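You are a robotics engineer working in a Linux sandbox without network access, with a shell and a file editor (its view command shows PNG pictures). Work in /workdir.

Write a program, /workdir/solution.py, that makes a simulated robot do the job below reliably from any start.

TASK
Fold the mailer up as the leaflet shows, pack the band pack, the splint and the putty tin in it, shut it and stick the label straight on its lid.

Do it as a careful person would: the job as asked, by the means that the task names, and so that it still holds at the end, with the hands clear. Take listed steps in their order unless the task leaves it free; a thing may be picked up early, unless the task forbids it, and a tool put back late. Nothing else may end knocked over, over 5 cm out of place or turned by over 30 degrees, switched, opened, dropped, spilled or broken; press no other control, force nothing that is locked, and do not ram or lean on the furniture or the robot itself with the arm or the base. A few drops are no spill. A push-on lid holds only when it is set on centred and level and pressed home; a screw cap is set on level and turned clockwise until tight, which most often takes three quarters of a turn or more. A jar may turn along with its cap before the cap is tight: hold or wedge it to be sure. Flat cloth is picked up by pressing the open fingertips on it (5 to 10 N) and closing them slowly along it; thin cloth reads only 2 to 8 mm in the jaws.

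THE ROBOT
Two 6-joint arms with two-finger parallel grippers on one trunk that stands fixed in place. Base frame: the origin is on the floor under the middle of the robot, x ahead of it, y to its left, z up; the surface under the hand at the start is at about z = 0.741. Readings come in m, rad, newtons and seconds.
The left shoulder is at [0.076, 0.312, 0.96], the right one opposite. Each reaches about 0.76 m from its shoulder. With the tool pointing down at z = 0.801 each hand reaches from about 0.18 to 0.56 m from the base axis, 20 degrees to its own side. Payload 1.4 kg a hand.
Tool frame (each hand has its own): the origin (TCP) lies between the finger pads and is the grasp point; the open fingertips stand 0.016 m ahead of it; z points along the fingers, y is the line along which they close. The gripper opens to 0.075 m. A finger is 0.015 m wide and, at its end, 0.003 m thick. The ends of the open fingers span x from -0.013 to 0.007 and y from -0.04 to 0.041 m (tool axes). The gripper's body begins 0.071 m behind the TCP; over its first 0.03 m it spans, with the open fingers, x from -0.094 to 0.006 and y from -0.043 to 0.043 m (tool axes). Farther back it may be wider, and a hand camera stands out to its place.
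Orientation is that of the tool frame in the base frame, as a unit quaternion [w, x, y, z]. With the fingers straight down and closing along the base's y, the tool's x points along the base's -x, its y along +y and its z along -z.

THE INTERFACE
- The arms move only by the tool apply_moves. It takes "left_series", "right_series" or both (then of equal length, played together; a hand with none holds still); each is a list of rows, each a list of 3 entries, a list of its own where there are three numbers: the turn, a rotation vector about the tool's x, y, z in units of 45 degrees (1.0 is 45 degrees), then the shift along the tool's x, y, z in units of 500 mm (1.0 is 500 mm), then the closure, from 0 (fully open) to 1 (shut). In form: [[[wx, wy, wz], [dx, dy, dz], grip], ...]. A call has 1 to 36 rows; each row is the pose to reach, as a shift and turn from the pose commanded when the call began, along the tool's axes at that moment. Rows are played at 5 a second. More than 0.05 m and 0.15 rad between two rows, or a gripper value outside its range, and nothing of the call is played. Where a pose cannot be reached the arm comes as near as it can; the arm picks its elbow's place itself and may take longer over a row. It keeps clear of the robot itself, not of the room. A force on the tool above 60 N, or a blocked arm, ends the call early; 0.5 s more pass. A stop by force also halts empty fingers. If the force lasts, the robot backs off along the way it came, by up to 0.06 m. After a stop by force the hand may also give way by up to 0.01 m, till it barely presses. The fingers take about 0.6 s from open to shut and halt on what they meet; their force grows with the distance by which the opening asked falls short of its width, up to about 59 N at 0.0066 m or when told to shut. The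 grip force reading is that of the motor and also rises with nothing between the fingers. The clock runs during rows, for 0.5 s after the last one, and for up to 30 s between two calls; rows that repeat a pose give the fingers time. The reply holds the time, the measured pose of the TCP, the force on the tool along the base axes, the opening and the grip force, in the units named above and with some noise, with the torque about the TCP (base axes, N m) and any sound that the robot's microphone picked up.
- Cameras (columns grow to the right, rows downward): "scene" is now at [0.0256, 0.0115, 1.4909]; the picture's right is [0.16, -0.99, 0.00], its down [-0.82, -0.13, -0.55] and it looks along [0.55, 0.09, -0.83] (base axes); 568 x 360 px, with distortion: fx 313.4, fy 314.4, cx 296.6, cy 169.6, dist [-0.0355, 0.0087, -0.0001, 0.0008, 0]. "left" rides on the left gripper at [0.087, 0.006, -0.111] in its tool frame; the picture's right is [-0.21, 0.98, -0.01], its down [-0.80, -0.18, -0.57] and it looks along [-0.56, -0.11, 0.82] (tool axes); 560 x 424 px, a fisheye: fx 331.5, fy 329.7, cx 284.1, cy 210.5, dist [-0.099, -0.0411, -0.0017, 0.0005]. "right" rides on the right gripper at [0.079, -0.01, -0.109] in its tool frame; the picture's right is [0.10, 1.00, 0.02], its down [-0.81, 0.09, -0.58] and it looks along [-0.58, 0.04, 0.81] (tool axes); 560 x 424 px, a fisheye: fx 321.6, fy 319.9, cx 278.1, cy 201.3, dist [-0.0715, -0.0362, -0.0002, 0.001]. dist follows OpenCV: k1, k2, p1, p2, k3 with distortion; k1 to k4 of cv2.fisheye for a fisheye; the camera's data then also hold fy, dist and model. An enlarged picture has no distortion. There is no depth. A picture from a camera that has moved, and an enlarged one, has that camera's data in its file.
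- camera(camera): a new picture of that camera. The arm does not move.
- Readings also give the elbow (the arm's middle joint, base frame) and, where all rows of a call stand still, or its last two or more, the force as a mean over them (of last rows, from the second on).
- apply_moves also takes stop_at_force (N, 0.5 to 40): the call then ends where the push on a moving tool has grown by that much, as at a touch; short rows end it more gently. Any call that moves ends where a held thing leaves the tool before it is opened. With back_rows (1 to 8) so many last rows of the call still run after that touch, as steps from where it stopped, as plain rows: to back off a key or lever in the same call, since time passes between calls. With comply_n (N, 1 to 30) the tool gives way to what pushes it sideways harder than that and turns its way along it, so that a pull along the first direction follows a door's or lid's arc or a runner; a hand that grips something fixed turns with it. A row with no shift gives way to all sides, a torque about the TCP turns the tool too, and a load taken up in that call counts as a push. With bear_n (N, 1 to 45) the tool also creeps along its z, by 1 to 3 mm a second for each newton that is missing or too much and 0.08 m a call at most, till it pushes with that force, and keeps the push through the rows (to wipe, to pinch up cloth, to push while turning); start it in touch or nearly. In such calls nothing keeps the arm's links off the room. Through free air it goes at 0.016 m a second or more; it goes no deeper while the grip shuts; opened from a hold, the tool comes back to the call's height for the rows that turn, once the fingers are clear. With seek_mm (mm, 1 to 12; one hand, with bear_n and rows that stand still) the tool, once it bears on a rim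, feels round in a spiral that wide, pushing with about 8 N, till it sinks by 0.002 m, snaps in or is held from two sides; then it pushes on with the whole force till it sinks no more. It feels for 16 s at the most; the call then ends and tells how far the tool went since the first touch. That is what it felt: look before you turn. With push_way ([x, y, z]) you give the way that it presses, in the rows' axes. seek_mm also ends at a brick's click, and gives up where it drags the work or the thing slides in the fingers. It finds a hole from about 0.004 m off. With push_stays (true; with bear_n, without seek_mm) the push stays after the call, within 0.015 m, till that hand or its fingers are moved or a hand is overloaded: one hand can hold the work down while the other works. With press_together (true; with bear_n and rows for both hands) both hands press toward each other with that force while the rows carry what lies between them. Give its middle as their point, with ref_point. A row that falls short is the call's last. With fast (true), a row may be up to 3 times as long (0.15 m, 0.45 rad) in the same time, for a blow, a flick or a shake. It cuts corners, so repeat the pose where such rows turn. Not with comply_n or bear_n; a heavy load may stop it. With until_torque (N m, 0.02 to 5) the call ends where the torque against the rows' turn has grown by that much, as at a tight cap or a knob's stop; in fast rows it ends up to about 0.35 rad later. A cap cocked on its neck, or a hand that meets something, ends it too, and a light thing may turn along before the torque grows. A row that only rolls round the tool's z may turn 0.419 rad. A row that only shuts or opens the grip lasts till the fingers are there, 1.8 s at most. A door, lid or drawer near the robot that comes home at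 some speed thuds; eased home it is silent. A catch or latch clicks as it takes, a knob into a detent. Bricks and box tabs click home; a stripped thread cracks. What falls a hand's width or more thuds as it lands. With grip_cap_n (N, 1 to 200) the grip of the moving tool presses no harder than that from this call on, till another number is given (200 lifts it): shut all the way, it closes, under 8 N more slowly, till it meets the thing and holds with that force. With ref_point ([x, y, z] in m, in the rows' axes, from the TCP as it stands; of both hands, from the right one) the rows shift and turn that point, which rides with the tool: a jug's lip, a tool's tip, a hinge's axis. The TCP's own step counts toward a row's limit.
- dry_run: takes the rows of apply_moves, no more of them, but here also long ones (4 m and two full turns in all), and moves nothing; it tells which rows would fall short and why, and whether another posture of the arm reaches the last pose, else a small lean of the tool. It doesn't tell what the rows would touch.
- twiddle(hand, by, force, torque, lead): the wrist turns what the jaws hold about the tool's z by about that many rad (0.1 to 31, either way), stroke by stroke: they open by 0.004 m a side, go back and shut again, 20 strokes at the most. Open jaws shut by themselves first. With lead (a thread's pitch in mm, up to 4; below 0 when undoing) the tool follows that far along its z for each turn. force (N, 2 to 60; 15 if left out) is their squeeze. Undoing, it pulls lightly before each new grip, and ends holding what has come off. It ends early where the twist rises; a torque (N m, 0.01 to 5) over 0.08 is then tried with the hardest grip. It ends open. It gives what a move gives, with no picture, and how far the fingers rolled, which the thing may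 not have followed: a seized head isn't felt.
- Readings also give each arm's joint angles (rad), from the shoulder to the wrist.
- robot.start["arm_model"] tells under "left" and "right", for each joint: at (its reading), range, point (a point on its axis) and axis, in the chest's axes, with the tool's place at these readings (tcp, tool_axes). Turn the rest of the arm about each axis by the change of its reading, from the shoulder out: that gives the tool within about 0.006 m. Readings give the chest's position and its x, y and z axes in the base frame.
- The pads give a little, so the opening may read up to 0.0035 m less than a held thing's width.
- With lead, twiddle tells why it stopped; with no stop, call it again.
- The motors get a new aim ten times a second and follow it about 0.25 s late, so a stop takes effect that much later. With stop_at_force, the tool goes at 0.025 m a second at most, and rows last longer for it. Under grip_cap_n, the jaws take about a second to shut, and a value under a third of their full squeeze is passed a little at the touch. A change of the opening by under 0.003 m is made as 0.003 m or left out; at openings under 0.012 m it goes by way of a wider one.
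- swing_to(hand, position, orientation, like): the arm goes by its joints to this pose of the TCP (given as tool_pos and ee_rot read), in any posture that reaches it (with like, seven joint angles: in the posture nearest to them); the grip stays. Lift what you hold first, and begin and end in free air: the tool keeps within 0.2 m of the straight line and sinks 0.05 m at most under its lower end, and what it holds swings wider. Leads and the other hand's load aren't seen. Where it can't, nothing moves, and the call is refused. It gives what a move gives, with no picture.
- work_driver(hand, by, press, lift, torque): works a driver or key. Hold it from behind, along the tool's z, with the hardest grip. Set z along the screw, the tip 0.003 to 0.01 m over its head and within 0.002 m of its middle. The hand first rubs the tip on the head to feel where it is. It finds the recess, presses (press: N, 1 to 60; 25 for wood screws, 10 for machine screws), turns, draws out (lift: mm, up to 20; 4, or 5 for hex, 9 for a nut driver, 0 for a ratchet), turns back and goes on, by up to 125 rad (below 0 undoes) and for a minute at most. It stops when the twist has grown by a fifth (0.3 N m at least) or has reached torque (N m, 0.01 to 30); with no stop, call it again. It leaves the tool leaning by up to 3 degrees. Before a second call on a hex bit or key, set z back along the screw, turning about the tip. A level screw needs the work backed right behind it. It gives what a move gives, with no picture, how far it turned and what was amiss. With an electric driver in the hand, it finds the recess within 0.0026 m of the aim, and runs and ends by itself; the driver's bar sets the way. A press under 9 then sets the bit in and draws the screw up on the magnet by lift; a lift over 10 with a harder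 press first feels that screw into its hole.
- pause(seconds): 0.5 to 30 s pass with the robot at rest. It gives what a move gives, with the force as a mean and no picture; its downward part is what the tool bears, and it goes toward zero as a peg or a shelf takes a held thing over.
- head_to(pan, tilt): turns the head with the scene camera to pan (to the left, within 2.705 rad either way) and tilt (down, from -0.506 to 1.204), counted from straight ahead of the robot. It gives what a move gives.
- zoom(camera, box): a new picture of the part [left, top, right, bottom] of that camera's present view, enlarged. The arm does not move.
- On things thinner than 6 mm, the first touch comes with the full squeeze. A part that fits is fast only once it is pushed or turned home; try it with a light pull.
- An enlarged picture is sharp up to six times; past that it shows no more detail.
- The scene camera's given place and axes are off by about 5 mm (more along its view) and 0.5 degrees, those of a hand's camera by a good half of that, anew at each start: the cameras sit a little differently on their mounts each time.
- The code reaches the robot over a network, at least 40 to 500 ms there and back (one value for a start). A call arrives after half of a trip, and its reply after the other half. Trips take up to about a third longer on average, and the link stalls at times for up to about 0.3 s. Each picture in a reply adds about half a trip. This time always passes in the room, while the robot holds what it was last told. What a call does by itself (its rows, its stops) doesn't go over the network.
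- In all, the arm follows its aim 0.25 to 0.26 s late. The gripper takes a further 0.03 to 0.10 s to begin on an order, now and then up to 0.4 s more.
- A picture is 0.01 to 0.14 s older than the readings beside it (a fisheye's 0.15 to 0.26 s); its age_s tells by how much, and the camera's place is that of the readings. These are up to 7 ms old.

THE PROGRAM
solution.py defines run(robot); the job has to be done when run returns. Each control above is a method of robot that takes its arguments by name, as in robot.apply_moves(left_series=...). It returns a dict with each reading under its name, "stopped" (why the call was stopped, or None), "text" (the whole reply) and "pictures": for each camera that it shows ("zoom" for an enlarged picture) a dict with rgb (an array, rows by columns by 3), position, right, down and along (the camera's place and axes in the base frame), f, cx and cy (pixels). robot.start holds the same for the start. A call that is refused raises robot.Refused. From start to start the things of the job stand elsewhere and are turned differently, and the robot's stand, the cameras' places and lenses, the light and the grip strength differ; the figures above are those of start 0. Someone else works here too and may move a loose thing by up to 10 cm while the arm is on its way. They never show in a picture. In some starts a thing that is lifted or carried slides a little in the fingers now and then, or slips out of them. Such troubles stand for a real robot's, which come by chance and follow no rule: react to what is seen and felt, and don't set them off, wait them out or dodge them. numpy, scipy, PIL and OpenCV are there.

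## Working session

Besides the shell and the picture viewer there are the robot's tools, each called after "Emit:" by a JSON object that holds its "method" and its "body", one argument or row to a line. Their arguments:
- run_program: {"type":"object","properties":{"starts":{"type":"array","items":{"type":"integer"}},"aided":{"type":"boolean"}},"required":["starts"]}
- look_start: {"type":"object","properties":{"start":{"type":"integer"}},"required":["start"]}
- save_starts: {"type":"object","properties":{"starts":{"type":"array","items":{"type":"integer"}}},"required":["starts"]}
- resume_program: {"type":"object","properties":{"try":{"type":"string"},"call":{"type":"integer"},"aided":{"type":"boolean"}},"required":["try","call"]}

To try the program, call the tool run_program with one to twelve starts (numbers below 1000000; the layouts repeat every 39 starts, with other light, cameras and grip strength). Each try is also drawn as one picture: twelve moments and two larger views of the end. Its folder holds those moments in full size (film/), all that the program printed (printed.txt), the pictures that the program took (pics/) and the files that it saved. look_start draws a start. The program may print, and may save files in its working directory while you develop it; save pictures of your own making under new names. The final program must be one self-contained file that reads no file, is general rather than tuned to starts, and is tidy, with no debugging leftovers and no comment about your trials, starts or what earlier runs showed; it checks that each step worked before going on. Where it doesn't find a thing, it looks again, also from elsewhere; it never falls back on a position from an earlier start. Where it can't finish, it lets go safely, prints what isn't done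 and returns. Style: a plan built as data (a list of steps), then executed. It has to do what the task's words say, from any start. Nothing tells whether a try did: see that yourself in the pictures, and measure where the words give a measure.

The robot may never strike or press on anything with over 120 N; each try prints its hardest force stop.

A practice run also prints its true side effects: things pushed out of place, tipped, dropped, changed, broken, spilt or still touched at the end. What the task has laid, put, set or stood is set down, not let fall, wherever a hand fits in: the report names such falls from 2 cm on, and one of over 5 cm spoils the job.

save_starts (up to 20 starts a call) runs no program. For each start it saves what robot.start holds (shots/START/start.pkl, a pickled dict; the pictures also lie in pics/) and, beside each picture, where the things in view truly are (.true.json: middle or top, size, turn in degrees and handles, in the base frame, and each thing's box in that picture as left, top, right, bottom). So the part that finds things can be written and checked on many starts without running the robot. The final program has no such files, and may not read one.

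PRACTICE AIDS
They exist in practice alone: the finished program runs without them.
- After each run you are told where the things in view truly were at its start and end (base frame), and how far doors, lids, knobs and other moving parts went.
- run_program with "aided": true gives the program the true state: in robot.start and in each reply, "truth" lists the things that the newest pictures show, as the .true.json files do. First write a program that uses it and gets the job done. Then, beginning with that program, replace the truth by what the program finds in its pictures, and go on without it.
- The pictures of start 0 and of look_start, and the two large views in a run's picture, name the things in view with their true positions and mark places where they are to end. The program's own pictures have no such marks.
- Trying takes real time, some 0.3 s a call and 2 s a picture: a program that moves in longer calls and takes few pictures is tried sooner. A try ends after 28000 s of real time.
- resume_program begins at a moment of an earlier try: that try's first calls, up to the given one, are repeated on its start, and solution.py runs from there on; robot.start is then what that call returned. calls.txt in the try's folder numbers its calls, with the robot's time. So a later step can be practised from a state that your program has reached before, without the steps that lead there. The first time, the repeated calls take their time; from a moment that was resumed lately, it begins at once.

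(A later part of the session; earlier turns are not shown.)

```bash
cd /workdir && cat > tmp/t.py <<'E'
import sys;sys.path.insert(0,'tools')
from top import *
from solution import *
from builtins import print
def fsnap(st,what,k=0):
    L=[l for l in open(f'/workdir/tmp/f{st}/log.txt') if l.startswith('STEP')];i=[j for j,l in enumerate(L) if what in l][k]
    s=pickle.load(open(f'/workdir/tmp/f{st}/snaps.pkl','rb'))[i];b=bench(st);vars(b).update(s['bench']);b.items={n:Item(**i) for n,i in b.items.items()};return b
if __name__=='__main__':
  S.log=lambda *a:'why z' in str(a[0]) and print(*a)
  for st,what,act in ((13,'stand the back',raise_back),(23,'stand the back',raise_back),(36,'stand the back',raise_back),(12,'tuck',fold_tuck)):
    b=fsnap(st,what,-1 if st==12 else 0);print(st,pstr(b.mailer))
    try: act(b,0)
    except Trouble as e: print(e)
E
python3 tmp/t.py; grep -h -B3 -m1 "@drag" tmp/f{18,36}/log.txt | cut -c1-140; awk '/^STEP/{p=/tuck/} p' tmp/f12/log.txt | cut -c1-60 | grep -v SEEN
```

```text
13 [348 55 743] -86
  why z [9 -0 -2] x [2 -2 9] table/trunk -0 other 226 {'left wing': 0}
the left hand has no room at stop 1 of its stroke @raise_back>plan>plan_stroke
23 [354 85 748] -74
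36 [354 55 740] -82
  why z [9 -0 -2] x [2 -2 9] table/trunk -0 other 209 {'left wing': 0}
the left hand has no room at stop 1 of its stroke @raise_back>plan>plan_stroke
12 [422 -5 734] -90
   not at [283 88 747] -99 left hand has no room at stop 0 of its stroke 
why: reach 7 of 12
  why z [-2 1 -9] x [-9 -1 2] table/trunk -7 other -7 {'feeder': -7, 'putty tin': -7, 'leaflet': -7, 'splint': -7, 'band pack': -7}
PRINT Could not lift the lid: the left hand has no room at stop 1 of its stroke @drag>plan>plan_stroke.
--
STEP [944s #378] fold the tuck flap (1) cpu 51
why: reach 10 of 12
  why z [-2 0 -9] x [-9 -0 2] table/trunk 80 other 127 {'tuck': -5}
PRINT Could not fold the tuck flap: the left hand has no room at stop 0 of its stroke @drag>plan>plan_stroke.
STEP [793s #301] fold the tuck flap (0) cpu 45
   not at [410 40 734] -90 left hand has no room at stop 7 o
   not at [397 -5 734] -90 left hand has no room at stop 7 o
  DRAG 3 to [422 -5 734] -90, got to [422 -5 734] -90
   not at [410 40 734] -90 left hand has no room at stop 7 o
STEP [835s #319] fold the tuck flap (1) cpu 46
  DRAG 3 to [410 40 734] -90, got to [410 40 734] -90
```

```bash
cd /workdir && cat > tmp/e.py <<'E'
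import sys;sys.path.insert(0,'tools');from ed import *
sub('src/fold.py','''np.clip((angle - now) / 50, 0, 1))

    way = [stop(now, 25)]''','''np.clip((angle - now) / 50, 0, 1),
                      without=(f"{hand} wing",) if angle < 65 else ())

    way = [stop(now, 25)]''')
sub('src/slide.py','[min(88, bench.angles["front"])], 90','np.minimum((88, 88, 82), bench.angles["front"]),\n                    90','0.7 + 0.1 * round_','1.2 + 0.1 * round_')
E
python3 tmp/e.py; sh b.sh; cp tmp/t.py tools/fsn.py; cat > tmp/t.py <<'E'
import sys;sys.path.insert(0,'tools')
from fsn import *
S.log=lambda *a:'why z' in str(a[0]) and print(*a)
b=fsnap(13,'stand the back')
for a in (35,42,50):
    b.angles['back']=a
    try: st=b.plan('left',back_pressing('left',a,161));print(a,[str((inverse(b.mailer)@T)[:3,2]*9) for T in st.poses[:7]])
    except Trouble as e: print(a,e)
b=fsnap(12,'tuck');b.mailer=level(.41,.04,.734,-90*DEG);b.angles.update(back=89,front=89)
try: b.plan('left',flap_bending('left','tuck',b.angles,82,43,5));print('ok')
except Trouble as e: print(e)
S.log=lambda *a:0;S.WHY[0]=0
b=fsnap(18,'lift the lid');b.things={k:v for k,v in b.things.items() if k not in ITEMS};far=from_fixtures(b)
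for yaw in (-90,-82,-74,-66):
  for x in (.31,.33,.35):
    s=f'{yaw} {x}'
    for y in (.08,.11,.14,.17,.2):
        b.mailer=level(x,y,.747,yaw*DEG);g=far[cells(apply(b.mailer,outline_of(b)))].min();g2=min(far[cells(apply(b.mailer,np.array([u,v,0])*MM))]-r*MM for u,v,r in BY_THE_WING.bare)
        try: st=b.plan('left',back_lifting('left'));r='h';r='OK' if b.rehearse(lift_back,b.mailer) else r
        except Trouble as e: r=re.search(r'stop (\d+)',str(e))[1]
        s+=f' | {g*1e3:.0f},{g2*1e3:.0f} {r}'
    print(s)
E
python3 tmp/t.py
```

```text
35 ['[9 2 -2]', '[9 2 -2]', '[9 2 -2]', '[8 -2 -4]', '[6 -4 -5]', '[6 -3 -6]', '[6 -3 -6]']
42 ['[9 2 -2]', '[9 2 -2]', '[9 -0 -2]', '[8 -2 -4]', '[6 -4 -5]', '[6 -3 -6]', '[5 -2 -7]']
50 ['[8 2 -4]', '[9 2 -2]', '[8 -0 -4]', '[6 -4 -5]', '[6 -3 -6]', '[6 -3 -6]', '[6 -3 -6]']
ok
-90 0.31 | 22,16 1 | 25,16 1 | 9,15 2 | 6,15 3 | 6,20 OK
-90 0.33 | 14,-2 0 | 9,-2 0 | 9,-1 0 | 9,-1 0 | 9,6 0
-90 0.35 | 8,-24 0 | 6,-24 0 | 6,-25 0 | 4,-25 0 | 4,-18 0
-82 0.31 | 16,43 OK | 12,42 OK | 13,42 OK | 13,48 OK | 14,52 OK
-82 0.33 | 6,23 OK | 8,22 OK | 4,22 OK | 0,28 OK | 4,32 OK
-82 0.35 | 4,3 0 | 6,2 1 | 6,2 1 | 9,8 2 | 6,12 2
-74 0.31 | 4,72 OK | 0,71 OK | 0,74 OK | 4,78 OK | 4,82 OK
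-74 0.33 | 4,52 OK | 13,51 OK | 8,54 OK | 4,58 OK | 0,62 OK
-74 0.35 | 0,32 OK | 4,31 OK | 4,34 OK | 6,38 OK | 6,42 OK
-66 0.31 | 6,100 OK | 9,100 OK | 9,105 OK | 6,110 OK | 6,113 OK
-66 0.33 | 4,80 OK | 6,80 OK | 4,85 OK | 9,90 OK | 6,93 OK
-66 0.35 | 8,60 OK | 4,60 OK | 0,65 OK | 0,70 OK | 4,73 OK
```

```bash
cd /workdir && cat > tmp/e.py <<'E'
import sys;sys.path.insert(0,'tools');from ed import *
sub('src/slide.py','np.minimum((88, 88, 82), bench.angles["front"])','np.minimum((88, 88, 82), bench.angles["front"] + 10)','.min(1) - 0.015,','.min(1) - 0.005,',
'''    costs = np.where(spare > 0.008, np.sum(offsets ** 2, 1), np.inf)''','''    costs = np.where((spare > 0.008) & (x > 0.305), np.sum(offsets ** 2, 1) + np.maximum(0, 0.022 - spare) / 0.002, np.inf)''')
E
python3 tmp/e.py; sh b.sh; sh f.sh 18 13 5 36 7 38 27 31; sh fs.sh 18 13 5 36 7 38 27 31
```

```text
18: s1 d9 c3 [1145s 56 prise-thelid:1 prise-theright:1 lift-lid(0):5 stand-backwall:4 fold-tuckflap:2 lock-rightside:17 prise-theleft:1  Done.|
13: s3 d3 c5 [1118s 52 fold-tuckflap:1  Done.|
5: s1 d4 c4 [1074s 57 lift-lid(0):2 stand-backwall:1 fold-tuckflap:2  Done.|
36: s2 d3 c4 [1074s 55 fold-tuckflap:3 turn-theright:2  Done.|
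7: s1 d5 c4 [1082s 61 fold-tuckflap:2 lock-rightside:10  Done.|
38: s1 d6 c5 [1110s 54 fold-tuckflap:1 turn-theright:4  Done.|
27: s2 d3 c4 [1070s 48 fold-tuckflap:2  Done.|
31: s3 d1 c4 [1058s 49 fold-tuckflap:1  Done.|
```

Emit:
{"method": "run_program", "body": {
  "starts": [39,40,42,51,52,57,59,62,41,46,66,77],
  "aided": true
}}

```text
start 39: the program ran to its end; ended at 2148 s after 880 calls; force stops 3, the hardest at 84 N; side effects: none; picture: runs/120_start39/film.png
truly, at the start (base frame, m): mailer middle [0.407, -0.007, 0.742], turned -87.0 degrees; band pack middle [0.591, 0.289, 0.75], turned 86.0 degrees; mailer inside top [0.411, -0.006, 0.744], turned -87.0 degrees; splint middle [0.506, 0.372, 0.75], turned -136.0 degrees; putty tin middle [0.495, -0.28, 0.751], turned 84.0 degrees; label middle [0.784, -0.195, 0.816], turned -46.0 degrees; mailer right front ear middle [0.322, -0.139, 0.742], turned to -0.0 degrees (shut 90.0, open 0.0); mailer front wall middle [0.314, -0.011, 0.742], turned to 0.0 degrees (shut 90.0, open 0.0); mailer right outer wall middle [0.414, -0.141, 0.742], turned to 0.0 degrees (shut 90.0, open 0.0); mailer right wall top middle [0.416, -0.176, 0.742], turned to 0.0 degrees (shut 90.0, open 0.0); mailer right inner wall middle [0.418, -0.21, 0.742], turned to 0.0 degrees (shut 90.0, open 0.0); mailer right back ear middle [0.505, -0.129, 0.742], turned to 0.0 degrees (shut 90.0, open 0.0); mailer back wall middle [0.5, -0.002, 0.742], turned to -0.0 degrees (shut 90.0, open 0.0); mailer left front ear middle [0.309, 0.116, 0.742], turned to -0.0 degrees (shut 90.0, open 0.0); mailer left outer wall middle [0.4, 0.128, 0.742], turned to 0.0 degrees (shut 90.0, open 0.0); mailer left wall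 top middle [0.398, 0.163, 0.742], turned to 0.0 degrees (shut 90.0, open 0.0)
truly, at the end (base frame, m): mailer middle [0.416, 0.002, 0.742], turned -88.0 degrees; band pack middle [0.39, 0.444, 0.75], turned -179.0 degrees; mailer inside top [0.42, 0.002, 0.744], turned -88.0 degrees; splint middle [0.506, 0.372, 0.75], turned -136.0 degrees; putty tin middle [0.506, -0.35, 0.751], turned 91.0 degrees; label middle [0.784, -0.195, 0.816], turned -46.0 degrees; mailer left lid wing middle [0.472, 0.119, 0.866], turned to 4.1 degrees (shut 90.0, open 0.0); mailer left wall top middle [0.412, 0.102, 0.806], turned to 79.1 degrees (shut 90.0, open 0.0); mailer right lid wing middle [0.483, -0.111, 0.866], turned to -1.2 degrees (shut 90.0, open 0.0); mailer left front ear middle [0.378, 0.1, 0.773], turned to 89.6 degrees (shut 90.0, open 0.0); mailer right wall top middle [0.42, -0.099, 0.805], turned to 92.6 degrees (shut 90.0, open 0.0); mailer left outer wall middle [0.412, 0.105, 0.774], turned to 89.7 degrees (shut 90.0, open 0.0); mailer right front ear middle [0.386, -0.1, 0.773], turned to 89.5 degrees (shut 90.0, open 0.0); mailer left inner wall middle [0.413, 0.098, 0.776], turned to 100.1 degrees (shut 90.0, open 0.0); mailer right outer wall middle [0.42, -0.102, 0.774], turned to 89.6 degrees (shut 90.0, open 0.0); mailer left back ear middle [0.447, 0.103, 0.773], turned to 89.6 degrees (shut 90.0, open 0.0)
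truly, parts that move: mailer right front ear turns from 90 (shut) to 0 (open) degrees: -0 at the start, -28 to 148 on the way, 89.5 at the end; mailer front wall turns from 90 (shut) to 0 (open) degrees: 0 at the start, 0 to 148.3 on the way, 89.4 at the end; mailer right outer wall turns from 90 (shut) to 0 (open) degrees: 0 at the start, 0 to 91.2 on the way, 89.6 at the end; mailer right wall top turns from 90 (shut) to 0 (open) degrees: 0 at the start, 0 to 95.9 on the way, 92.6 at the end; mailer right inner wall turns from 90 (shut) to 0 (open) degrees: 0 at the start, -0.1 to 102.6 on the way, 86.8 at the end; mailer right back ear turns from 90 (shut) to 0 (open) degrees: 0 at the start, -31.6 to 143 on the way, 89.5 at the end; mailer back wall turns from 90 (shut) to 0 (open) degrees: -0 at the start, -0 to 148.8 on the way, 89.4 at the end; mailer left front ear turns from 90 (shut) to 0 (open) degrees: -0 at the start, -28 to 148.7 on the way, 89.6 at the end

start 40: the program ran to its end; ended at 1752 s after 716 calls; force stops 1, the hardest at 60 N; side effects: none; picture: runs/120_start40/film.png
truly, at the start (base frame, m): mailer middle [0.412, -0.062, 0.74], turned -66.0 degrees; band pack middle [0.319, -0.31, 0.748], turned -82.0 degrees; mailer inside top [0.415, -0.06, 0.741], turned -66.0 degrees; splint middle [0.418, 0.254, 0.748], turned 110.0 degrees; putty tin middle [0.541, 0.322, 0.748], turned 31.0 degrees; label middle [0.663, -0.359, 0.813], turned -105.0 degrees; mailer left inner wall middle [0.328, 0.124, 0.74], turned to 0.0 degrees (shut 90.0, open 0.0); mailer left wall top middle [0.342, 0.093, 0.74], turned to 0.0 degrees (shut 90.0, open 0.0); mailer right front ear middle [0.38, -0.216, 0.74], turned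 to -0.0 degrees (shut 90.0, open 0.0); mailer left outer wall middle [0.356, 0.061, 0.74], turned to 0.0 degrees (shut 90.0, open 0.0); mailer left front ear middle [0.276, 0.017, 0.74], turned to -0.0 degrees (shut 90.0, open 0.0); mailer front wall middle [0.327, -0.1, 0.74], turned to 0.0 degrees (shut 90.0, open 0.0); mailer right outer wall middle [0.467, -0.185, 0.74], turned to 0.0 degrees (shut 90.0, open 0.0); mailer left back ear middle [0.443, 0.092, 0.74], turned to 0.0 degrees (shut 90.0, open 0.0); mailer right wall top middle [0.481, -0.217, 0.74], turned to 0.0 degrees (shut 90.0, open 0.0); mailer right inner wall middle [0.495, -0.248, 0.74], turned to 0.0 degrees (shut 90.0, open 0.0)
truly, at the end (base frame, m): mailer middle [0.418, 0.009, 0.74], turned -86.0 degrees; putty tin middle [0.429, 0.004, 0.751], turned 39.0 degrees; label middle [0.421, -0.003, 0.802], turned -87.0 degrees; mailer left wall top middle [0.41, 0.109, 0.803], turned to 81.3 degrees (shut 90.0, open 0.0); mailer left front ear middle [0.376, 0.107, 0.77], turned to 89.5 degrees (shut 90.0, open 0.0); mailer right wall top middle [0.425, -0.091, 0.803], turned to 88.3 degrees (shut 90.0, open 0.0); mailer right front ear middle [0.391, -0.093, 0.77], turned to 89.5 degrees (shut 90.0, open 0.0); mailer left outer wall middle [0.41, 0.113, 0.772], turned to 89.6 degrees (shut 90.0, open 0.0); mailer left inner wall middle [0.41, 0.106, 0.773], turned to 98.0 degrees (shut 90.0, open 0.0); mailer left lid wing middle [0.411, 0.101, 0.777], turned to 91.1 degrees (shut 90.0, open 0.0); mailer right outer wall middle [0.425, -0.094, 0.772], turned to 89.6 degrees (shut 90.0, open 0.0)
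truly, parts that move: mailer left inner wall turns from 90 (shut) to 0 (open) degrees: 0 at the start, 0 to 112.8 on the way, 98 at the end; mailer left wall top turns from 90 (shut) to 0 (open) degrees: 0 at the start, 0 to 89 on the way, 81.3 at the end; mailer right front ear turns from 90 (shut) to 0 (open) degrees: -0 at the start, -54.8 to 144 on the way, 89.5 at the end; mailer left outer wall turns from 90 (shut) to 0 (open) degrees: 0 at the start, 0 to 90.6 on the way, 89.6 at the end; mailer left front ear turns from 90 (shut) to 0 (open) degrees: -0 at the start, -54.8 to 147.1 on the way, 89.5 at the end; mailer front wall turns from 90 (shut) to 0 (open) degrees: 0 at the start, 0 to 155.1 on the way, 89.4 at the end; mailer right outer wall turns from 90 (shut) to 0 (open) degrees: 0 at the start, 0 to 90.6 on the way, 89.6 at the end; mailer left back ear turns from 90 (shut) to 0 (open) degrees: 0 at the start, -46.2 to 142.6 on the way, 89.6 at the end

start 42: the program ran to its end; ended at 1705 s after 742 calls; force stops 0; side effects: none; picture: runs/120_start42/film.png
truly, at the start (base frame, m): mailer middle [0.408, -0.012, 0.748], turned -125.0 degrees; band pack middle [0.351, 0.244, 0.756], turned -4.0 degrees; mailer inside top [0.412, -0.015, 0.75], turned -125.0 degrees; splint middle [0.482, -0.425, 0.755], turned 66.0 degrees; putty tin middle [0.627, 0.16, 0.756], turned 38.0 degrees; label middle [0.662, -0.281, 0.822], turned -62.0 degrees; mailer right wall top middle [0.312, -0.152, 0.748], turned to 0.0 degrees (shut 90.0, open 0.0); mailer right inner wall middle [0.292, -0.18, 0.748], turned to 0.0 degrees (shut 90.0, open 0.0); mailer right outer wall middle [0.332, -0.123, 0.748], turned to 0.0 degrees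 (shut 90.0, open 0.0); mailer right back ear middle [0.411, -0.169, 0.748], turned to 0.0 degrees (shut 90.0, open 0.0); mailer front wall middle [0.332, 0.04, 0.748], turned to 0.0 degrees (shut 90.0, open 0.0); mailer left front ear middle [0.405, 0.145, 0.748], turned to -0.0 degrees (shut 90.0, open 0.0); mailer right front ear middle [0.26, -0.065, 0.748], turned to -0.0 degrees (shut 90.0, open 0.0); mailer right lid wing middle [0.495, -0.213, 0.748], turned to 0.0 degrees (shut 90.0, open 0.0); mailer left outer wall middle [0.485, 0.099, 0.748], turned to 0.0 degrees (shut 90.0, open 0.0); mailer back wall middle [0.485, -0.065, 0.748], turned to -0.0 degrees (shut 90.0, open 0.0)
truly, at the end (base frame, m): mailer middle [0.432, 0.026, 0.748], turned -85.0 degrees; band pack middle [0.44, -0.03, 0.759], turned 4.0 degrees; mailer inside top [0.436, 0.027, 0.75], turned -85.0 degrees; putty tin middle [0.438, 0.03, 0.759], turned 32.0 degrees; label middle [0.662, -0.281, 0.822], turned -62.0 degrees; mailer left wall top middle [0.423, 0.126, 0.811], turned to 90.9 degrees (shut 90.0, open 0.0); mailer left lid wing middle [0.419, 0.117, 0.809], turned to 91.1 degrees (shut 90.0, open 0.0); mailer left outer wall middle [0.422, 0.129, 0.78], turned to 89.6 degrees (shut 90.0, open 0.0); mailer left inner wall middle [0.423, 0.122, 0.78], turned to 88.4 degrees (shut 90.0, open 0.0); mailer right wall top middle [0.441, -0.074, 0.811], turned to 92.9 degrees (shut 90.0, open 0.0)
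truly, parts that move: mailer right wall top turns from 90 (shut) to 0 (open) degrees: 0 at the start, 0 to 93.6 on the way, 92.9 at the end; mailer right inner wall turns from 90 (shut) to 0 (open) degrees: 0 at the start, 0 to 108.8 on the way, 86.3 at the end; mailer right outer wall turns from 90 (shut) to 0 (open) degrees: 0 at the start, 0 to 90.9 on the way, 89.6 at the end; mailer right back ear turns from 90 (shut) to 0 (open) degrees: 0 at the start, -29.3 to 144.4 on the way, 89.5 at the end; mailer front wall turns from 90 (shut) to 0 (open) degrees: 0 at the start, 0 to 149.3 on the way, 89.3 at the end; mailer left front ear turns from 90 (shut) to 0 (open) degrees: -0 at the start, -31.9 to 147 on the way, 89.5 at the end; mailer right front ear turns from 90 (shut) to 0 (open) degrees: -0 at the start, -31.9 to 146.1 on the way, 89.5 at the end; mailer right lid wing turns from 90 (shut) to 0 (open) degrees: 0 at the start, -2.4 to 154.8 on the way, 90.9 at the end

start 51: the program ran to its end; ended at 394 s after 166 calls; force stops 0; side effects: none; picture: runs/120_start51/film.png
truly, at the start (base frame, m): mailer middle [0.45, 0.119, 0.736], turned -84.0 degrees; band pack middle [0.473, -0.23, 0.743], turned -16.0 degrees; mailer inside top [0.454, 0.119, 0.737], turned -84.0 degrees; splint middle [0.573, 0.466, 0.744], turned 74.0 degrees; putty tin middle [0.482, 0.424, 0.743], turned 27.0 degrees; label middle [0.66, -0.149, 0.809], turned -109.0 degrees; mailer right front ear middle [0.372, -0.017, 0.736], turned to -0.0 degrees (shut 90.0, open 0.0); mailer right inner wall middle [0.472, -0.084, 0.736], turned to 0.0 degrees (shut 90.0, open 0.0); mailer right wall top middle [0.468, -0.05, 0.736], turned to 0.0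 degrees (shut 90.0, open 0.0); mailer right outer wall middle [0.464, -0.015, 0.736], turned to 0.0 degrees (shut 90.0, open 0.0); mailer front wall middle [0.358, 0.109, 0.736], turned to 0.0 degrees (shut 90.0, open 0.0); mailer right back ear middle [0.555, 0.002, 0.736], turned to 0.0 degrees (shut 90.0, open 0.0); mailer back wall middle [0.543, 0.129, 0.736], turned to -0.0 degrees (shut 90.0, open 0.0); mailer left front ear middle [0.346, 0.236, 0.736], turned to -0.0 degrees (shut 90.0, open 0.0); mailer left inner wall middle [0.429, 0.322, 0.736], turned to 0.0 degrees (shut 90.0, open 0.0); mailer right lid wing middle [0.647, 0.024, 0.736], turned to 0.0 degrees (shut 90.0, open 0.0)
truly, at the end (base frame, m): mailer middle [0.466, 0.115, 0.736], turned -99.0 degrees; band pack middle [0.473, -0.23, 0.743], turned -16.0 degrees; mailer inside top [0.47, 0.114, 0.737], turned -99.0 degrees; splint middle [0.573, 0.466, 0.744], turned 74.0 degrees; putty tin middle [0.482, 0.424, 0.743], turned 27.0 degrees; label middle [0.66, -0.149, 0.809], turned -109.0 degrees; mailer left front ear middle [0.396, 0.256, 0.736], turned to 0.0 degrees (shut 90.0, open 0.0); mailer left inner wall middle [0.499, 0.317, 0.736], turned to 0.0 degrees (shut 90.0, open 0.0); mailer left wall top middle [0.494, 0.283, 0.736], turned to -0.0 degrees (shut 90.0, open 0.0); mailer left outer wall middle [0.488, 0.248, 0.736], turned to 0.1 degrees (shut 90.0, open 0.0); mailer front wall middle [0.375, 0.13, 0.736], turned to 0.0 degrees (shut 90.0, open 0.0)
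truly, parts that move: mailer right front ear turns from 90 (shut) to 0 (open) degrees: -0 at the start, -0 to -0 on the way, 0 at the end; mailer right inner wall turns from 90 (shut) to 0 (open) degrees: 0 at the start, 0 to 0 on the way, -0 at the end; mailer right wall top turns from 90 (shut) to 0 (open) degrees: 0 at the start, 0 to 0 on the way, 0 at the end; mailer right outer wall turns from 90 (shut) to 0 (open) degrees: 0 at the start, 0 to 0.1 on the way, 0 at the end; mailer front wall turns from 90 (shut) to 0 (open) degrees: 0 at the start, 0 to 0.1 on the way, 0 at the end; mailer right back ear turns from 90 (shut) to 0 (open) degrees: 0 at the start, 0 to 0.1 on the way, 0.1 at the end; mailer back wall turns from 90 (shut) to 0 (open) degrees: -0 at the start, -0 to -0 on the way, -0 at the end; mailer left front ear turns from 90 (shut) to 0 (open) degrees: -0 at the start, -0 to -0 on the way, 0 at the end

start 52: the program ran to its end; ended at 1977 s after 885 calls; force stops 0; side effects: none; picture: runs/120_start52/film.png
truly, at the start (base frame, m): mailer middle [0.454, 0.065, 0.744], turned 35.0 degrees; band pack middle [0.607, -0.306, 0.752], turned 35.0 degrees; mailer inside top [0.452, 0.068, 0.746], turned 35.0 degrees; splint middle [0.228, 0.353, 0.752], turned -179.0 degrees; putty tin middle [0.53, 0.379, 0.752], turned -123.0 degrees; label middle [0.515, -0.19, 0.818], turned -63.0 degrees; mailer lid middle [0.348, 0.216, 0.744], turned to -0.0 degrees (shut 90.0, open 0.0); mailer back wall middle [0.401, 0.141, 0.744], turned to -0.0 degrees (shut 90.0, open 0.0); mailer left lid wing middle [0.253, 0.15, 0.744], turned to 0.0 degrees (shut 90.0, open 0.0); mailer tuck flap middle [0.298, 0.287, 0.744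], turned to -0.0 degrees (shut 90.0, open 0.0); mailer left back ear middle [0.297, 0.066, 0.744], turned to 0.0 degrees (shut 90.0, open 0.0); mailer right lid wing middle [0.442, 0.283, 0.744], turned to 0.0 degrees (shut 90.0, open 0.0); mailer right back ear middle [0.506, 0.213, 0.744], turned to 0.0 degrees (shut 90.0, open 0.0); mailer left outer wall middle [0.344, -0.013, 0.744], turned to 0.0 degrees (shut 90.0, open 0.0); mailer left wall top middle [0.316, -0.033, 0.744], turned to 0.0 degrees (shut 90.0, open 0.0); mailer right outer wall middle [0.565, 0.143, 0.744], turned to 0.0 degrees (shut 90.0, open 0.0)
truly, at the end (base frame, m): mailer middle [0.426, 0.022, 0.744], turned -90.0 degrees; putty tin middle [0.397, 0.015, 0.755], turned -108.0 degrees; label middle [0.429, 0.013, 0.816], turned -91.0 degrees; mailer left wall top middle [0.426, 0.123, 0.807], turned to 90.5 degrees (shut 90.0, open 0.0); mailer left outer wall middle [0.426, 0.126, 0.776], turned to 89.6 degrees (shut 90.0, open 0.0); mailer left lid wing middle [0.424, 0.112, 0.791], turned to 95.7 degrees (shut 90.0, open 0.0); mailer left inner wall middle [0.426, 0.119, 0.776], turned to 88.9 degrees (shut 90.0, open 0.0)
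truly, parts that move: mailer lid turns from 90 (shut) to 0 (open) degrees: -0 at the start, -0.9 to 83.3 on the way, 83.2 at the end; mailer back wall turns from 90 (shut) to 0 (open) degrees: -0 at the start, -0 to 151.6 on the way, 90.1 at the end; mailer left lid wing turns from 90 (shut) to 0 (open) degrees: 0 at the start, 0 to 163.1 on the way, 95.7 at the end; mailer tuck flap turns from 90 (shut) to 0 (open) degrees: -0 at the start, -3.1 to 98.1 on the way, 95.5 at the end; mailer left back ear turns from 90 (shut) to 0 (open) degrees: 0 at the start, -42.7 to 141.7 on the way, 89.6 at the end; mailer right lid wing turns from 90 (shut) to 0 (open) degrees: 0 at the start, 0 to 157.3 on the way, 92.4 at the end; mailer right back ear turns from 90 (shut) to 0 (open) degrees: 0 at the start, -42.7 to 141.3 on the way, 89.6 at the end; mailer left outer wall turns from 90 (shut) to 0 (open) degrees: 0 at the start, 0 to 90.7 on the way, 89.6 at the end

start 57: the program ran to its end; ended at 415 s after 190 calls; force stops 0; side effects: none; picture: runs/120_start57/film.png
truly, at the start (base frame, m): mailer middle [0.304, 0.117, 0.749], turned -98.0 degrees; band pack middle [0.343, 0.451, 0.756], turned 103.0 degrees; mailer inside top [0.308, 0.117, 0.75], turned -98.0 degrees; splint middle [0.233, -0.177, 0.757], turned 96.0 degrees; putty tin middle [0.257, 0.417, 0.756], turned -161.0 degrees; label middle [0.442, -0.198, 0.822], turned -61.0 degrees; mailer right outer wall middle [0.285, -0.016, 0.749], turned to 0.0 degrees (shut 90.0, open 0.0); mailer right wall top middle [0.28, -0.051, 0.749], turned to 0.0 degrees (shut 90.0, open 0.0); mailer right inner wall middle [0.275, -0.085, 0.749], turned to 0.0 degrees (shut 90.0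, open 0.0); mailer right front ear middle [0.195, 0.004, 0.749], turned to -0.0 degrees (shut 90.0, open 0.0); mailer right back ear middle [0.377, -0.022, 0.749], turned to 0.0 degrees (shut 90.0, open 0.0); mailer front wall middle [0.212, 0.131, 0.749], turned to 0.0 degrees (shut 90.0, open 0.0); mailer left outer wall middle [0.324, 0.251, 0.749], turned to 0.0 degrees (shut 90.0, open 0.0); mailer left wall top middle [0.329, 0.285, 0.749], turned to 0.0 degrees (shut 90.0, open 0.0); mailer left front ear middle [0.232, 0.256, 0.749], turned to -0.0 degrees (shut 90.0, open 0.0); mailer left inner wall middle [0.334, 0.319, 0.749], turned to 0.0 degrees (shut 90.0, open 0.0)
truly, at the end (base frame, m): mailer middle [0.382, 0.095, 0.749], turned -104.0 degrees; band pack middle [0.343, 0.451, 0.756], turned 103.0 degrees; mailer inside top [0.386, 0.094, 0.75], turned -104.0 degrees; splint middle [0.233, -0.177, 0.757], turned 96.0 degrees; putty tin middle [0.257, 0.417, 0.756], turned -161.0 degrees; label middle [0.442, -0.198, 0.822], turned -61.0 degrees; mailer left front ear middle [0.324, 0.24, 0.749], turned to 0.0 degrees (shut 90.0, open 0.0); mailer left inner wall middle [0.432, 0.292, 0.749], turned to -0.0 degrees (shut 90.0, open 0.0); mailer left wall top middle [0.424, 0.259, 0.749], turned to 0.1 degrees (shut 90.0, open 0.0); mailer left outer wall middle [0.415, 0.225, 0.749], turned to 0.2 degrees (shut 90.0, open 0.0); label feeder middle [0.475, -0.18, 0.785], turned -61.0 degrees; mailer front wall middle [0.292, 0.117, 0.749], turned to 0.2 degrees (shut 90.0, open 0.0); mailer left back ear middle [0.502, 0.196, 0.749], turned to 0.1 degrees (shut 90.0, open 0.0); mailer right inner wall middle [0.332, -0.103, 0.749], turned to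 -0.0 degrees (shut 90.0, open 0.0); mailer leaflet middle [0.698, 0.455, 0.88], turned -98.0 degrees
truly, parts that move: mailer right outer wall turns from 90 (shut) to 0 (open) degrees: 0 at the start, 0 to 0.1 on the way, 0.1 at the end; mailer right wall top turns from 90 (shut) to 0 (open) degrees: 0 at the start, 0 to 0 on the way, 0 at the end; mailer right inner wall turns from 90 (shut) to 0 (open) degrees: 0 at the start, 0 to 0 on the way, -0 at the end; mailer right front ear turns from 90 (shut) to 0 (open) degrees: -0 at the start, -0 to -0 on the way, 0 at the end; mailer right back ear turns from 90 (shut) to 0 (open) degrees: 0 at the start, 0 to 0 on the way, 0 at the end; mailer front wall turns from 90 (shut) to 0 (open) degrees: 0 at the start, 0 to 0.5 on the way, 0.2 at the end; mailer left outer wall turns from 90 (shut) to 0 (open) degrees: 0 at the start, 0 to 0.5 on the way, 0.2 at the end; mailer left wall top turns from 90 (shut) to 0 (open) degrees: 0 at the start, 0 to 0.1 on the way, 0.1 at the end

start 59: the program ran to its end; ended at 740 s after 378 calls; force stops 0; side effects: none; picture: runs/120_start59/film.png
truly, at the start (base frame, m): mailer middle [0.309, 0.08, 0.744], turned -92.0 degrees; band pack middle [0.373, -0.409, 0.751], turned -5.0 degrees; mailer inside top [0.313, 0.08, 0.745], turned -92.0 degrees; splint middle [0.449, 0.275, 0.751], turned -2.0 degrees; putty tin middle [0.534, 0.352, 0.752], turned 76.0 degrees; label middle [0.484, -0.267, 0.817], turned -96.0 degrees; mailer right inner wall middle [0.301, -0.124, 0.744], turned to 0.0 degrees (shut 90.0, open 0.0); mailer right wall top middle [0.302, -0.09, 0.744], turned to 0.0 degrees (shut 90.0, open 0.0); mailer right outer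 wall middle [0.303, -0.055, 0.744], turned to 0.0 degrees (shut 90.0, open 0.0); mailer left outer wall middle [0.314, 0.215, 0.744], turned to 0.0 degrees (shut 90.0, open 0.0); mailer front wall middle [0.216, 0.084, 0.744], turned to 0.0 degrees (shut 90.0, open 0.0); mailer left front ear middle [0.222, 0.211, 0.744], turned to -0.0 degrees (shut 90.0, open 0.0); mailer right back ear middle [0.395, -0.051, 0.744], turned to 0.0 degrees (shut 90.0, open 0.0); mailer left wall top middle [0.315, 0.25, 0.744], turned to 0.0 degrees (shut 90.0, open 0.0); mailer back wall middle [0.402, 0.076, 0.744], turned to -0.0 degrees (shut 90.0, open 0.0); mailer left back ear middle [0.405, 0.204, 0.744], turned to 0.0 degrees (shut 90.0, open 0.0)
truly, at the end (base frame, m): mailer middle [0.407, 0.008, 0.744], turned -106.0 degrees; band pack middle [0.373, -0.409, 0.751], turned -5.0 degrees; mailer inside top [0.411, 0.007, 0.745], turned -106.0 degrees; splint middle [0.381, 0.447, 0.751], turned 0.0 degrees; putty tin middle [0.534, 0.352, 0.752], turned 76.0 degrees; label middle [0.484, -0.267, 0.817], turned -96.0 degrees; mailer right inner wall middle [0.352, -0.188, 0.744], turned to -0.0 degrees (shut 90.0, open 0.0); label feeder middle [0.521, -0.271, 0.78], turned -96.0 degrees; mailer right wall top middle [0.361, -0.155, 0.744], turned to 0.3 degrees (shut 90.0, open 0.0); mailer left front ear middle [0.353, 0.156, 0.744], turned to 0.0 degrees (shut 90.0, open 0.0); mailer left inner wall middle [0.462, 0.205, 0.744], turned to -0.0 degrees (shut 90.0, open 0.0); mailer left wall top middle [0.453, 0.172, 0.744], turned to -0.0 degrees (shut 90.0, open 0.0); mailer right outer wall middle [0.371, -0.122, 0.744], turned to 0.1 degrees (shut 90.0, open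 0.0); mailer right front ear middle [0.284, -0.09, 0.744], turned to 0.0 degrees (shut 90.0, open 0.0); mailer left outer wall middle [0.443, 0.138, 0.744], turned to 0.1 degrees (shut 90.0, open 0.0); mailer right back ear middle [0.461, -0.139, 0.744], turned to 0.1 degrees (shut 90.0, open 0.0)
truly, parts that move: mailer right inner wall turns from 90 (shut) to 0 (open) degrees: 0 at the start, 0 to 0 on the way, -0 at the end; mailer right wall top turns from 90 (shut) to 0 (open) degrees: 0 at the start, 0 to 0.3 on the way, 0.3 at the end; mailer right outer wall turns from 90 (shut) to 0 (open) degrees: 0 at the start, 0 to 0.1 on the way, 0.1 at the end; mailer left outer wall turns from 90 (shut) to 0 (open) degrees: 0 at the start, 0 to 0.1 on the way, 0.1 at the end; mailer front wall turns from 90 (shut) to 0 (open) degrees: 0 at the start, 0 to 0.6 on the way, 0.6 at the end; mailer left front ear turns from 90 (shut) to 0 (open) degrees: -0 at the start, -0 to 1.1 on the way, 0 at the end; mailer right back ear turns from 90 (shut) to 0 (open) degrees: 0 at the start, 0 to 0.1 on the way, 0.1 at the end; mailer left wall top turns from 90 (shut) to 0 (open) degrees: 0 at the start, 0 to 0.1 on the way, -0 at the end

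start 62: the program ran to its end; ended at 1817 s after 813 calls; force stops 3, the hardest at 89 N; side effects: none; picture: runs/120_start62/film.png
truly, at the start (base frame, m): mailer middle [0.266, 0.171, 0.749], turned -92.0 degrees; band pack middle [0.32, -0.213, 0.757], turned 90.0 degrees; mailer inside top [0.27, 0.171, 0.751], turned -92.0 degrees; splint middle [0.439, 0.473, 0.757], turned 89.0 degrees; putty tin middle [0.329, 0.489, 0.758], turned 52.0 degrees; label middle [0.568, -0.09, 0.823], turned -99.0 degrees; mailer left back ear middle [0.362, 0.296, 0.749], turned to 0.0 degrees (shut 90.0, open 0.0); mailer left wall top middle [0.271, 0.341, 0.749], turned to 0.0 degrees (shut 90.0, open 0.0); mailer left outer wall middle [0.27, 0.306, 0.749], turned to 0.0 degrees (shut 90.0, open 0.0); mailer left inner wall middle [0.272, 0.375, 0.749], turned to 0.0 degrees (shut 90.0, open 0.0); mailer left lid wing middle [0.455, 0.281, 0.749], turned to 0.0 degrees (shut 90.0, open 0.0); mailer left front ear middle [0.178, 0.301, 0.749], turned to -0.0 degrees (shut 90.0, open 0.0); mailer back wall middle [0.36, 0.169, 0.749], turned to -0.0 degrees (shut 90.0, open 0.0); mailer lid middle [0.451, 0.166, 0.749], turned to -0.0 degrees (shut 90.0, open 0.0); mailer front wall middle [0.174, 0.174, 0.749], turned to 0.0 degrees (shut 90.0, open 0.0); mailer tuck flap middle [0.539, 0.163, 0.749], turned to -0.0 degrees (shut 90.0, open 0.0)
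truly, at the end (base frame, m): mailer middle [0.391, 0.049, 0.749], turned -88.0 degrees; band pack middle [0.397, 0.105, 0.76], turned 3.0 degrees; mailer inside top [0.395, 0.049, 0.751], turned -88.0 degrees; splint middle [0.408, -0.01, 0.76], turned 7.0 degrees; putty tin middle [0.401, 0.049, 0.761], turned 79.0 degrees; label middle [0.568, -0.09, 0.823], turned -99.0 degrees; mailer left lid wing middle [0.39, 0.14, 0.841], turned to 92.6 degrees (shut 90.0, open 0.0); mailer left wall top middle [0.388, 0.149, 0.813], turned to 79.6 degrees (shut 90.0, open 0.0); mailer left outer wall middle [0.388, 0.152, 0.781], turned to 89.6 degrees (shut 90.0, open 0.0); mailer left inner wall middle [0.388, 0.145, 0.783], turned to 99.6 degrees (shut 90.0, open 0.0); mailer leaflet middle [0.624, 0.56, 0.881], turned -75.0 degrees; mailer tuck flap middle [0.354, 0.047, 0.878], turned to 100.6 degrees (shut 90.0, open 0.0)
truly, parts that move: mailer left back ear turns from 90 (shut) to 0 (open) degrees: 0 at the start, -48 to 141.3 on the way, 89.6 at the end; mailer left wall top turns from 90 (shut) to 0 (open) degrees: 0 at the start, -0.1 to 80.1 on the way, 79.6 at the end; mailer left outer wall turns from 90 (shut) to 0 (open) degrees: 0 at the start, -0.2 to 90.5 on the way, 89.6 at the end; mailer left inner wall turns from 90 (shut) to 0 (open) degrees: 0 at the start, -0.1 to 112.3 on the way, 99.6 at the end; mailer left lid wing turns from 90 (shut) to 0 (open) degrees: 0 at the start, 0 to 157.6 on the way, 92.6 at the end; mailer left front ear turns from 90 (shut) to 0 (open) degrees: -0 at the start, -60.8 to 146.7 on the way, 89.5 at the end; mailer back wall turns from 90 (shut) to 0 (open) degrees: -0 at the start, -0 to 153 on the way, 91.2 at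 the end; mailer lid turns from 90 (shut) to 0 (open) degrees: -0 at the start, -1.8 to 73.7 on the way, 41.4 at the end

start 41: the program ran to its end; ended at 302 s after 209 calls; force stops 5, the hardest at 80 N; side effects: none; picture: runs/120_start41/film.png
truly, at the start (base frame, m): mailer middle [0.359, -0.017, 0.75], turned -85.0 degrees; band pack middle [0.51, -0.392, 0.757], turned 120.0 degrees; mailer inside top [0.363, -0.016, 0.751], turned -85.0 degrees; splint middle [0.675, 0.162, 0.758], turned -128.0 degrees; putty tin middle [0.606, 0.229, 0.757], turned 114.0 degrees; label middle [0.626, -0.321, 0.823], turned -93.0 degrees; mailer right wall top middle [0.373, -0.186, 0.75], turned to 0.0 degrees (shut 90.0, open 0.0); mailer right outer wall middle [0.37, -0.151, 0.75], turned to 0.0 degrees (shut 90.0, open 0.0); mailer right inner wall middle [0.375, -0.22, 0.75], turned to 0.0 degrees (shut 90.0, open 0.0); mailer right front ear middle [0.278, -0.151, 0.75], turned to -0.0 degrees (shut 90.0, open 0.0); mailer right back ear middle [0.461, -0.137, 0.75], turned to 0.0 degrees (shut 90.0, open 0.0); mailer front wall middle [0.267, -0.024, 0.75], turned to 0.0 degrees (shut 90.0, open 0.0); mailer back wall middle [0.452, -0.009, 0.75], turned to -0.0 degrees (shut 90.0, open 0.0); mailer right lid wing middle [0.553, -0.117, 0.75], turned to 0.0 degrees (shut 90.0, open 0.0); mailer lid middle [0.543, -0.002, 0.75], turned to -0.0 degrees (shut 90.0, open 0.0); mailer left inner wall middle [0.343, 0.187, 0.75], turned to 0.0 degrees (shut 90.0, open 0.0)
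truly, at the end (base frame, m): mailer middle [0.36, -0.032, 0.75], turned -85.0 degrees; band pack middle [0.51, -0.392, 0.757], turned 120.0 degrees; mailer inside top [0.364, -0.032, 0.751], turned -85.0 degrees; splint middle [0.53, 0.452, 0.758], turned 180.0 degrees; putty tin middle [0.392, 0.453, 0.757], turned 117.0 degrees; label middle [0.626, -0.321, 0.823], turned -93.0 degrees; mailer right inner wall middle [0.376, -0.236, 0.75], turned to 0.0 degrees (shut 90.0, open 0.0); mailer right wall top middle [0.374, -0.202, 0.75], turned to 0.0 degrees (shut 90.0, open 0.0); mailer right front ear middle [0.279, -0.167, 0.75], turned to 0.0 degrees (shut 90.0, open 0.0); mailer left inner wall middle [0.343, 0.171, 0.75], turned to -0.0 degrees (shut 90.0, open 0.0); mailer right outer wall middle [0.371, -0.167, 0.75], turned to 0.0 degrees (shut 90.0, open 0.0); mailer left wall top middle [0.346, 0.137, 0.75], turned to 0.0 degrees (shut 90.0, open 0.0); mailer right back ear middle [0.462, -0.152, 0.75], turned to 0.0 degrees (shut 90.0, open 0.0); mailer left outer wall middle [0.349, 0.102, 0.75], turned to -0.0 degrees (shut 90.0, open 0.0); mailer left front ear middle [0.258, 0.087, 0.75], turned to 0.0 degrees (shut 90.0, open 0.0)
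truly, parts that move: mailer right wall top turns from 90 (shut) to 0 (open) degrees: 0 at the start, 0 to 0 on the way, 0 at the end; mailer right outer wall turns from 90 (shut) to 0 (open) degrees: 0 at the start, 0 to 0 on the way, 0 at the end; mailer right inner wall turns from 90 (shut) to 0 (open) degrees: 0 at the start, 0 to 0 on the way, 0 at the end; mailer right front ear turns from 90 (shut) to 0 (open) degrees: -0 at the start, -0 to -0 on the way, 0 at the end; mailer right back ear turns from 90 (shut) to 0 (open) degrees: 0 at the start, 0 to 0 on the way, 0 at the end; mailer front wall turns from 90 (shut) to 0 (open) degrees: 0 at the start, 0 to 0 on the way, -0 at the end; mailer back wall turns from 90 (shut) to 0 (open) degrees: -0 at the start, -0 to -0 on the way, 0 at the end; mailer right lid wing turns from 90 (shut) to 0 (open) degrees: 0 at the start, 0 to 0 on the way, 0 at the end

start 46: the program ran to its end; ended at 389 s after 196 calls; force stops 2, the hardest at 81 N; side effects: none; picture: runs/120_start46/film.png
truly, at the start (base frame, m): mailer middle [0.344, 0.067, 0.75], turned -96.0 degrees; band pack middle [0.333, -0.313, 0.758], turned -95.0 degrees; mailer inside top [0.348, 0.067, 0.751], turned -96.0 degrees; splint middle [0.498, 0.356, 0.758], turned 85.0 degrees; putty tin middle [0.566, 0.27, 0.758], turned -132.0 degrees; label middle [0.451, -0.279, 0.823], turned -86.0 degrees; mailer right wall top middle [0.327, -0.102, 0.75], turned to 0.0 degrees (shut 90.0, open 0.0); mailer right outer wall middle [0.331, -0.067, 0.75], turned to 0.0 degrees (shut 90.0, open 0.0); mailer right inner wall middle [0.324, -0.136, 0.75], turned to 0.0 degrees (shut 90.0, open 0.0); mailer right front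 ear middle [0.24, -0.05, 0.75], turned to -0.0 degrees (shut 90.0, open 0.0); mailer right back ear middle [0.423, -0.069, 0.75], turned to 0.0 degrees (shut 90.0, open 0.0); mailer front wall middle [0.252, 0.077, 0.75], turned to 0.0 degrees (shut 90.0, open 0.0); mailer back wall middle [0.437, 0.058, 0.75], turned to -0.0 degrees (shut 90.0, open 0.0); mailer right lid wing middle [0.517, -0.067, 0.75], turned to 0.0 degrees (shut 90.0, open 0.0); label feeder middle [0.488, -0.277, 0.786], turned -86.0 degrees; mailer lid middle [0.528, 0.048, 0.75], turned to -0.0 degrees (shut 90.0, open 0.0)
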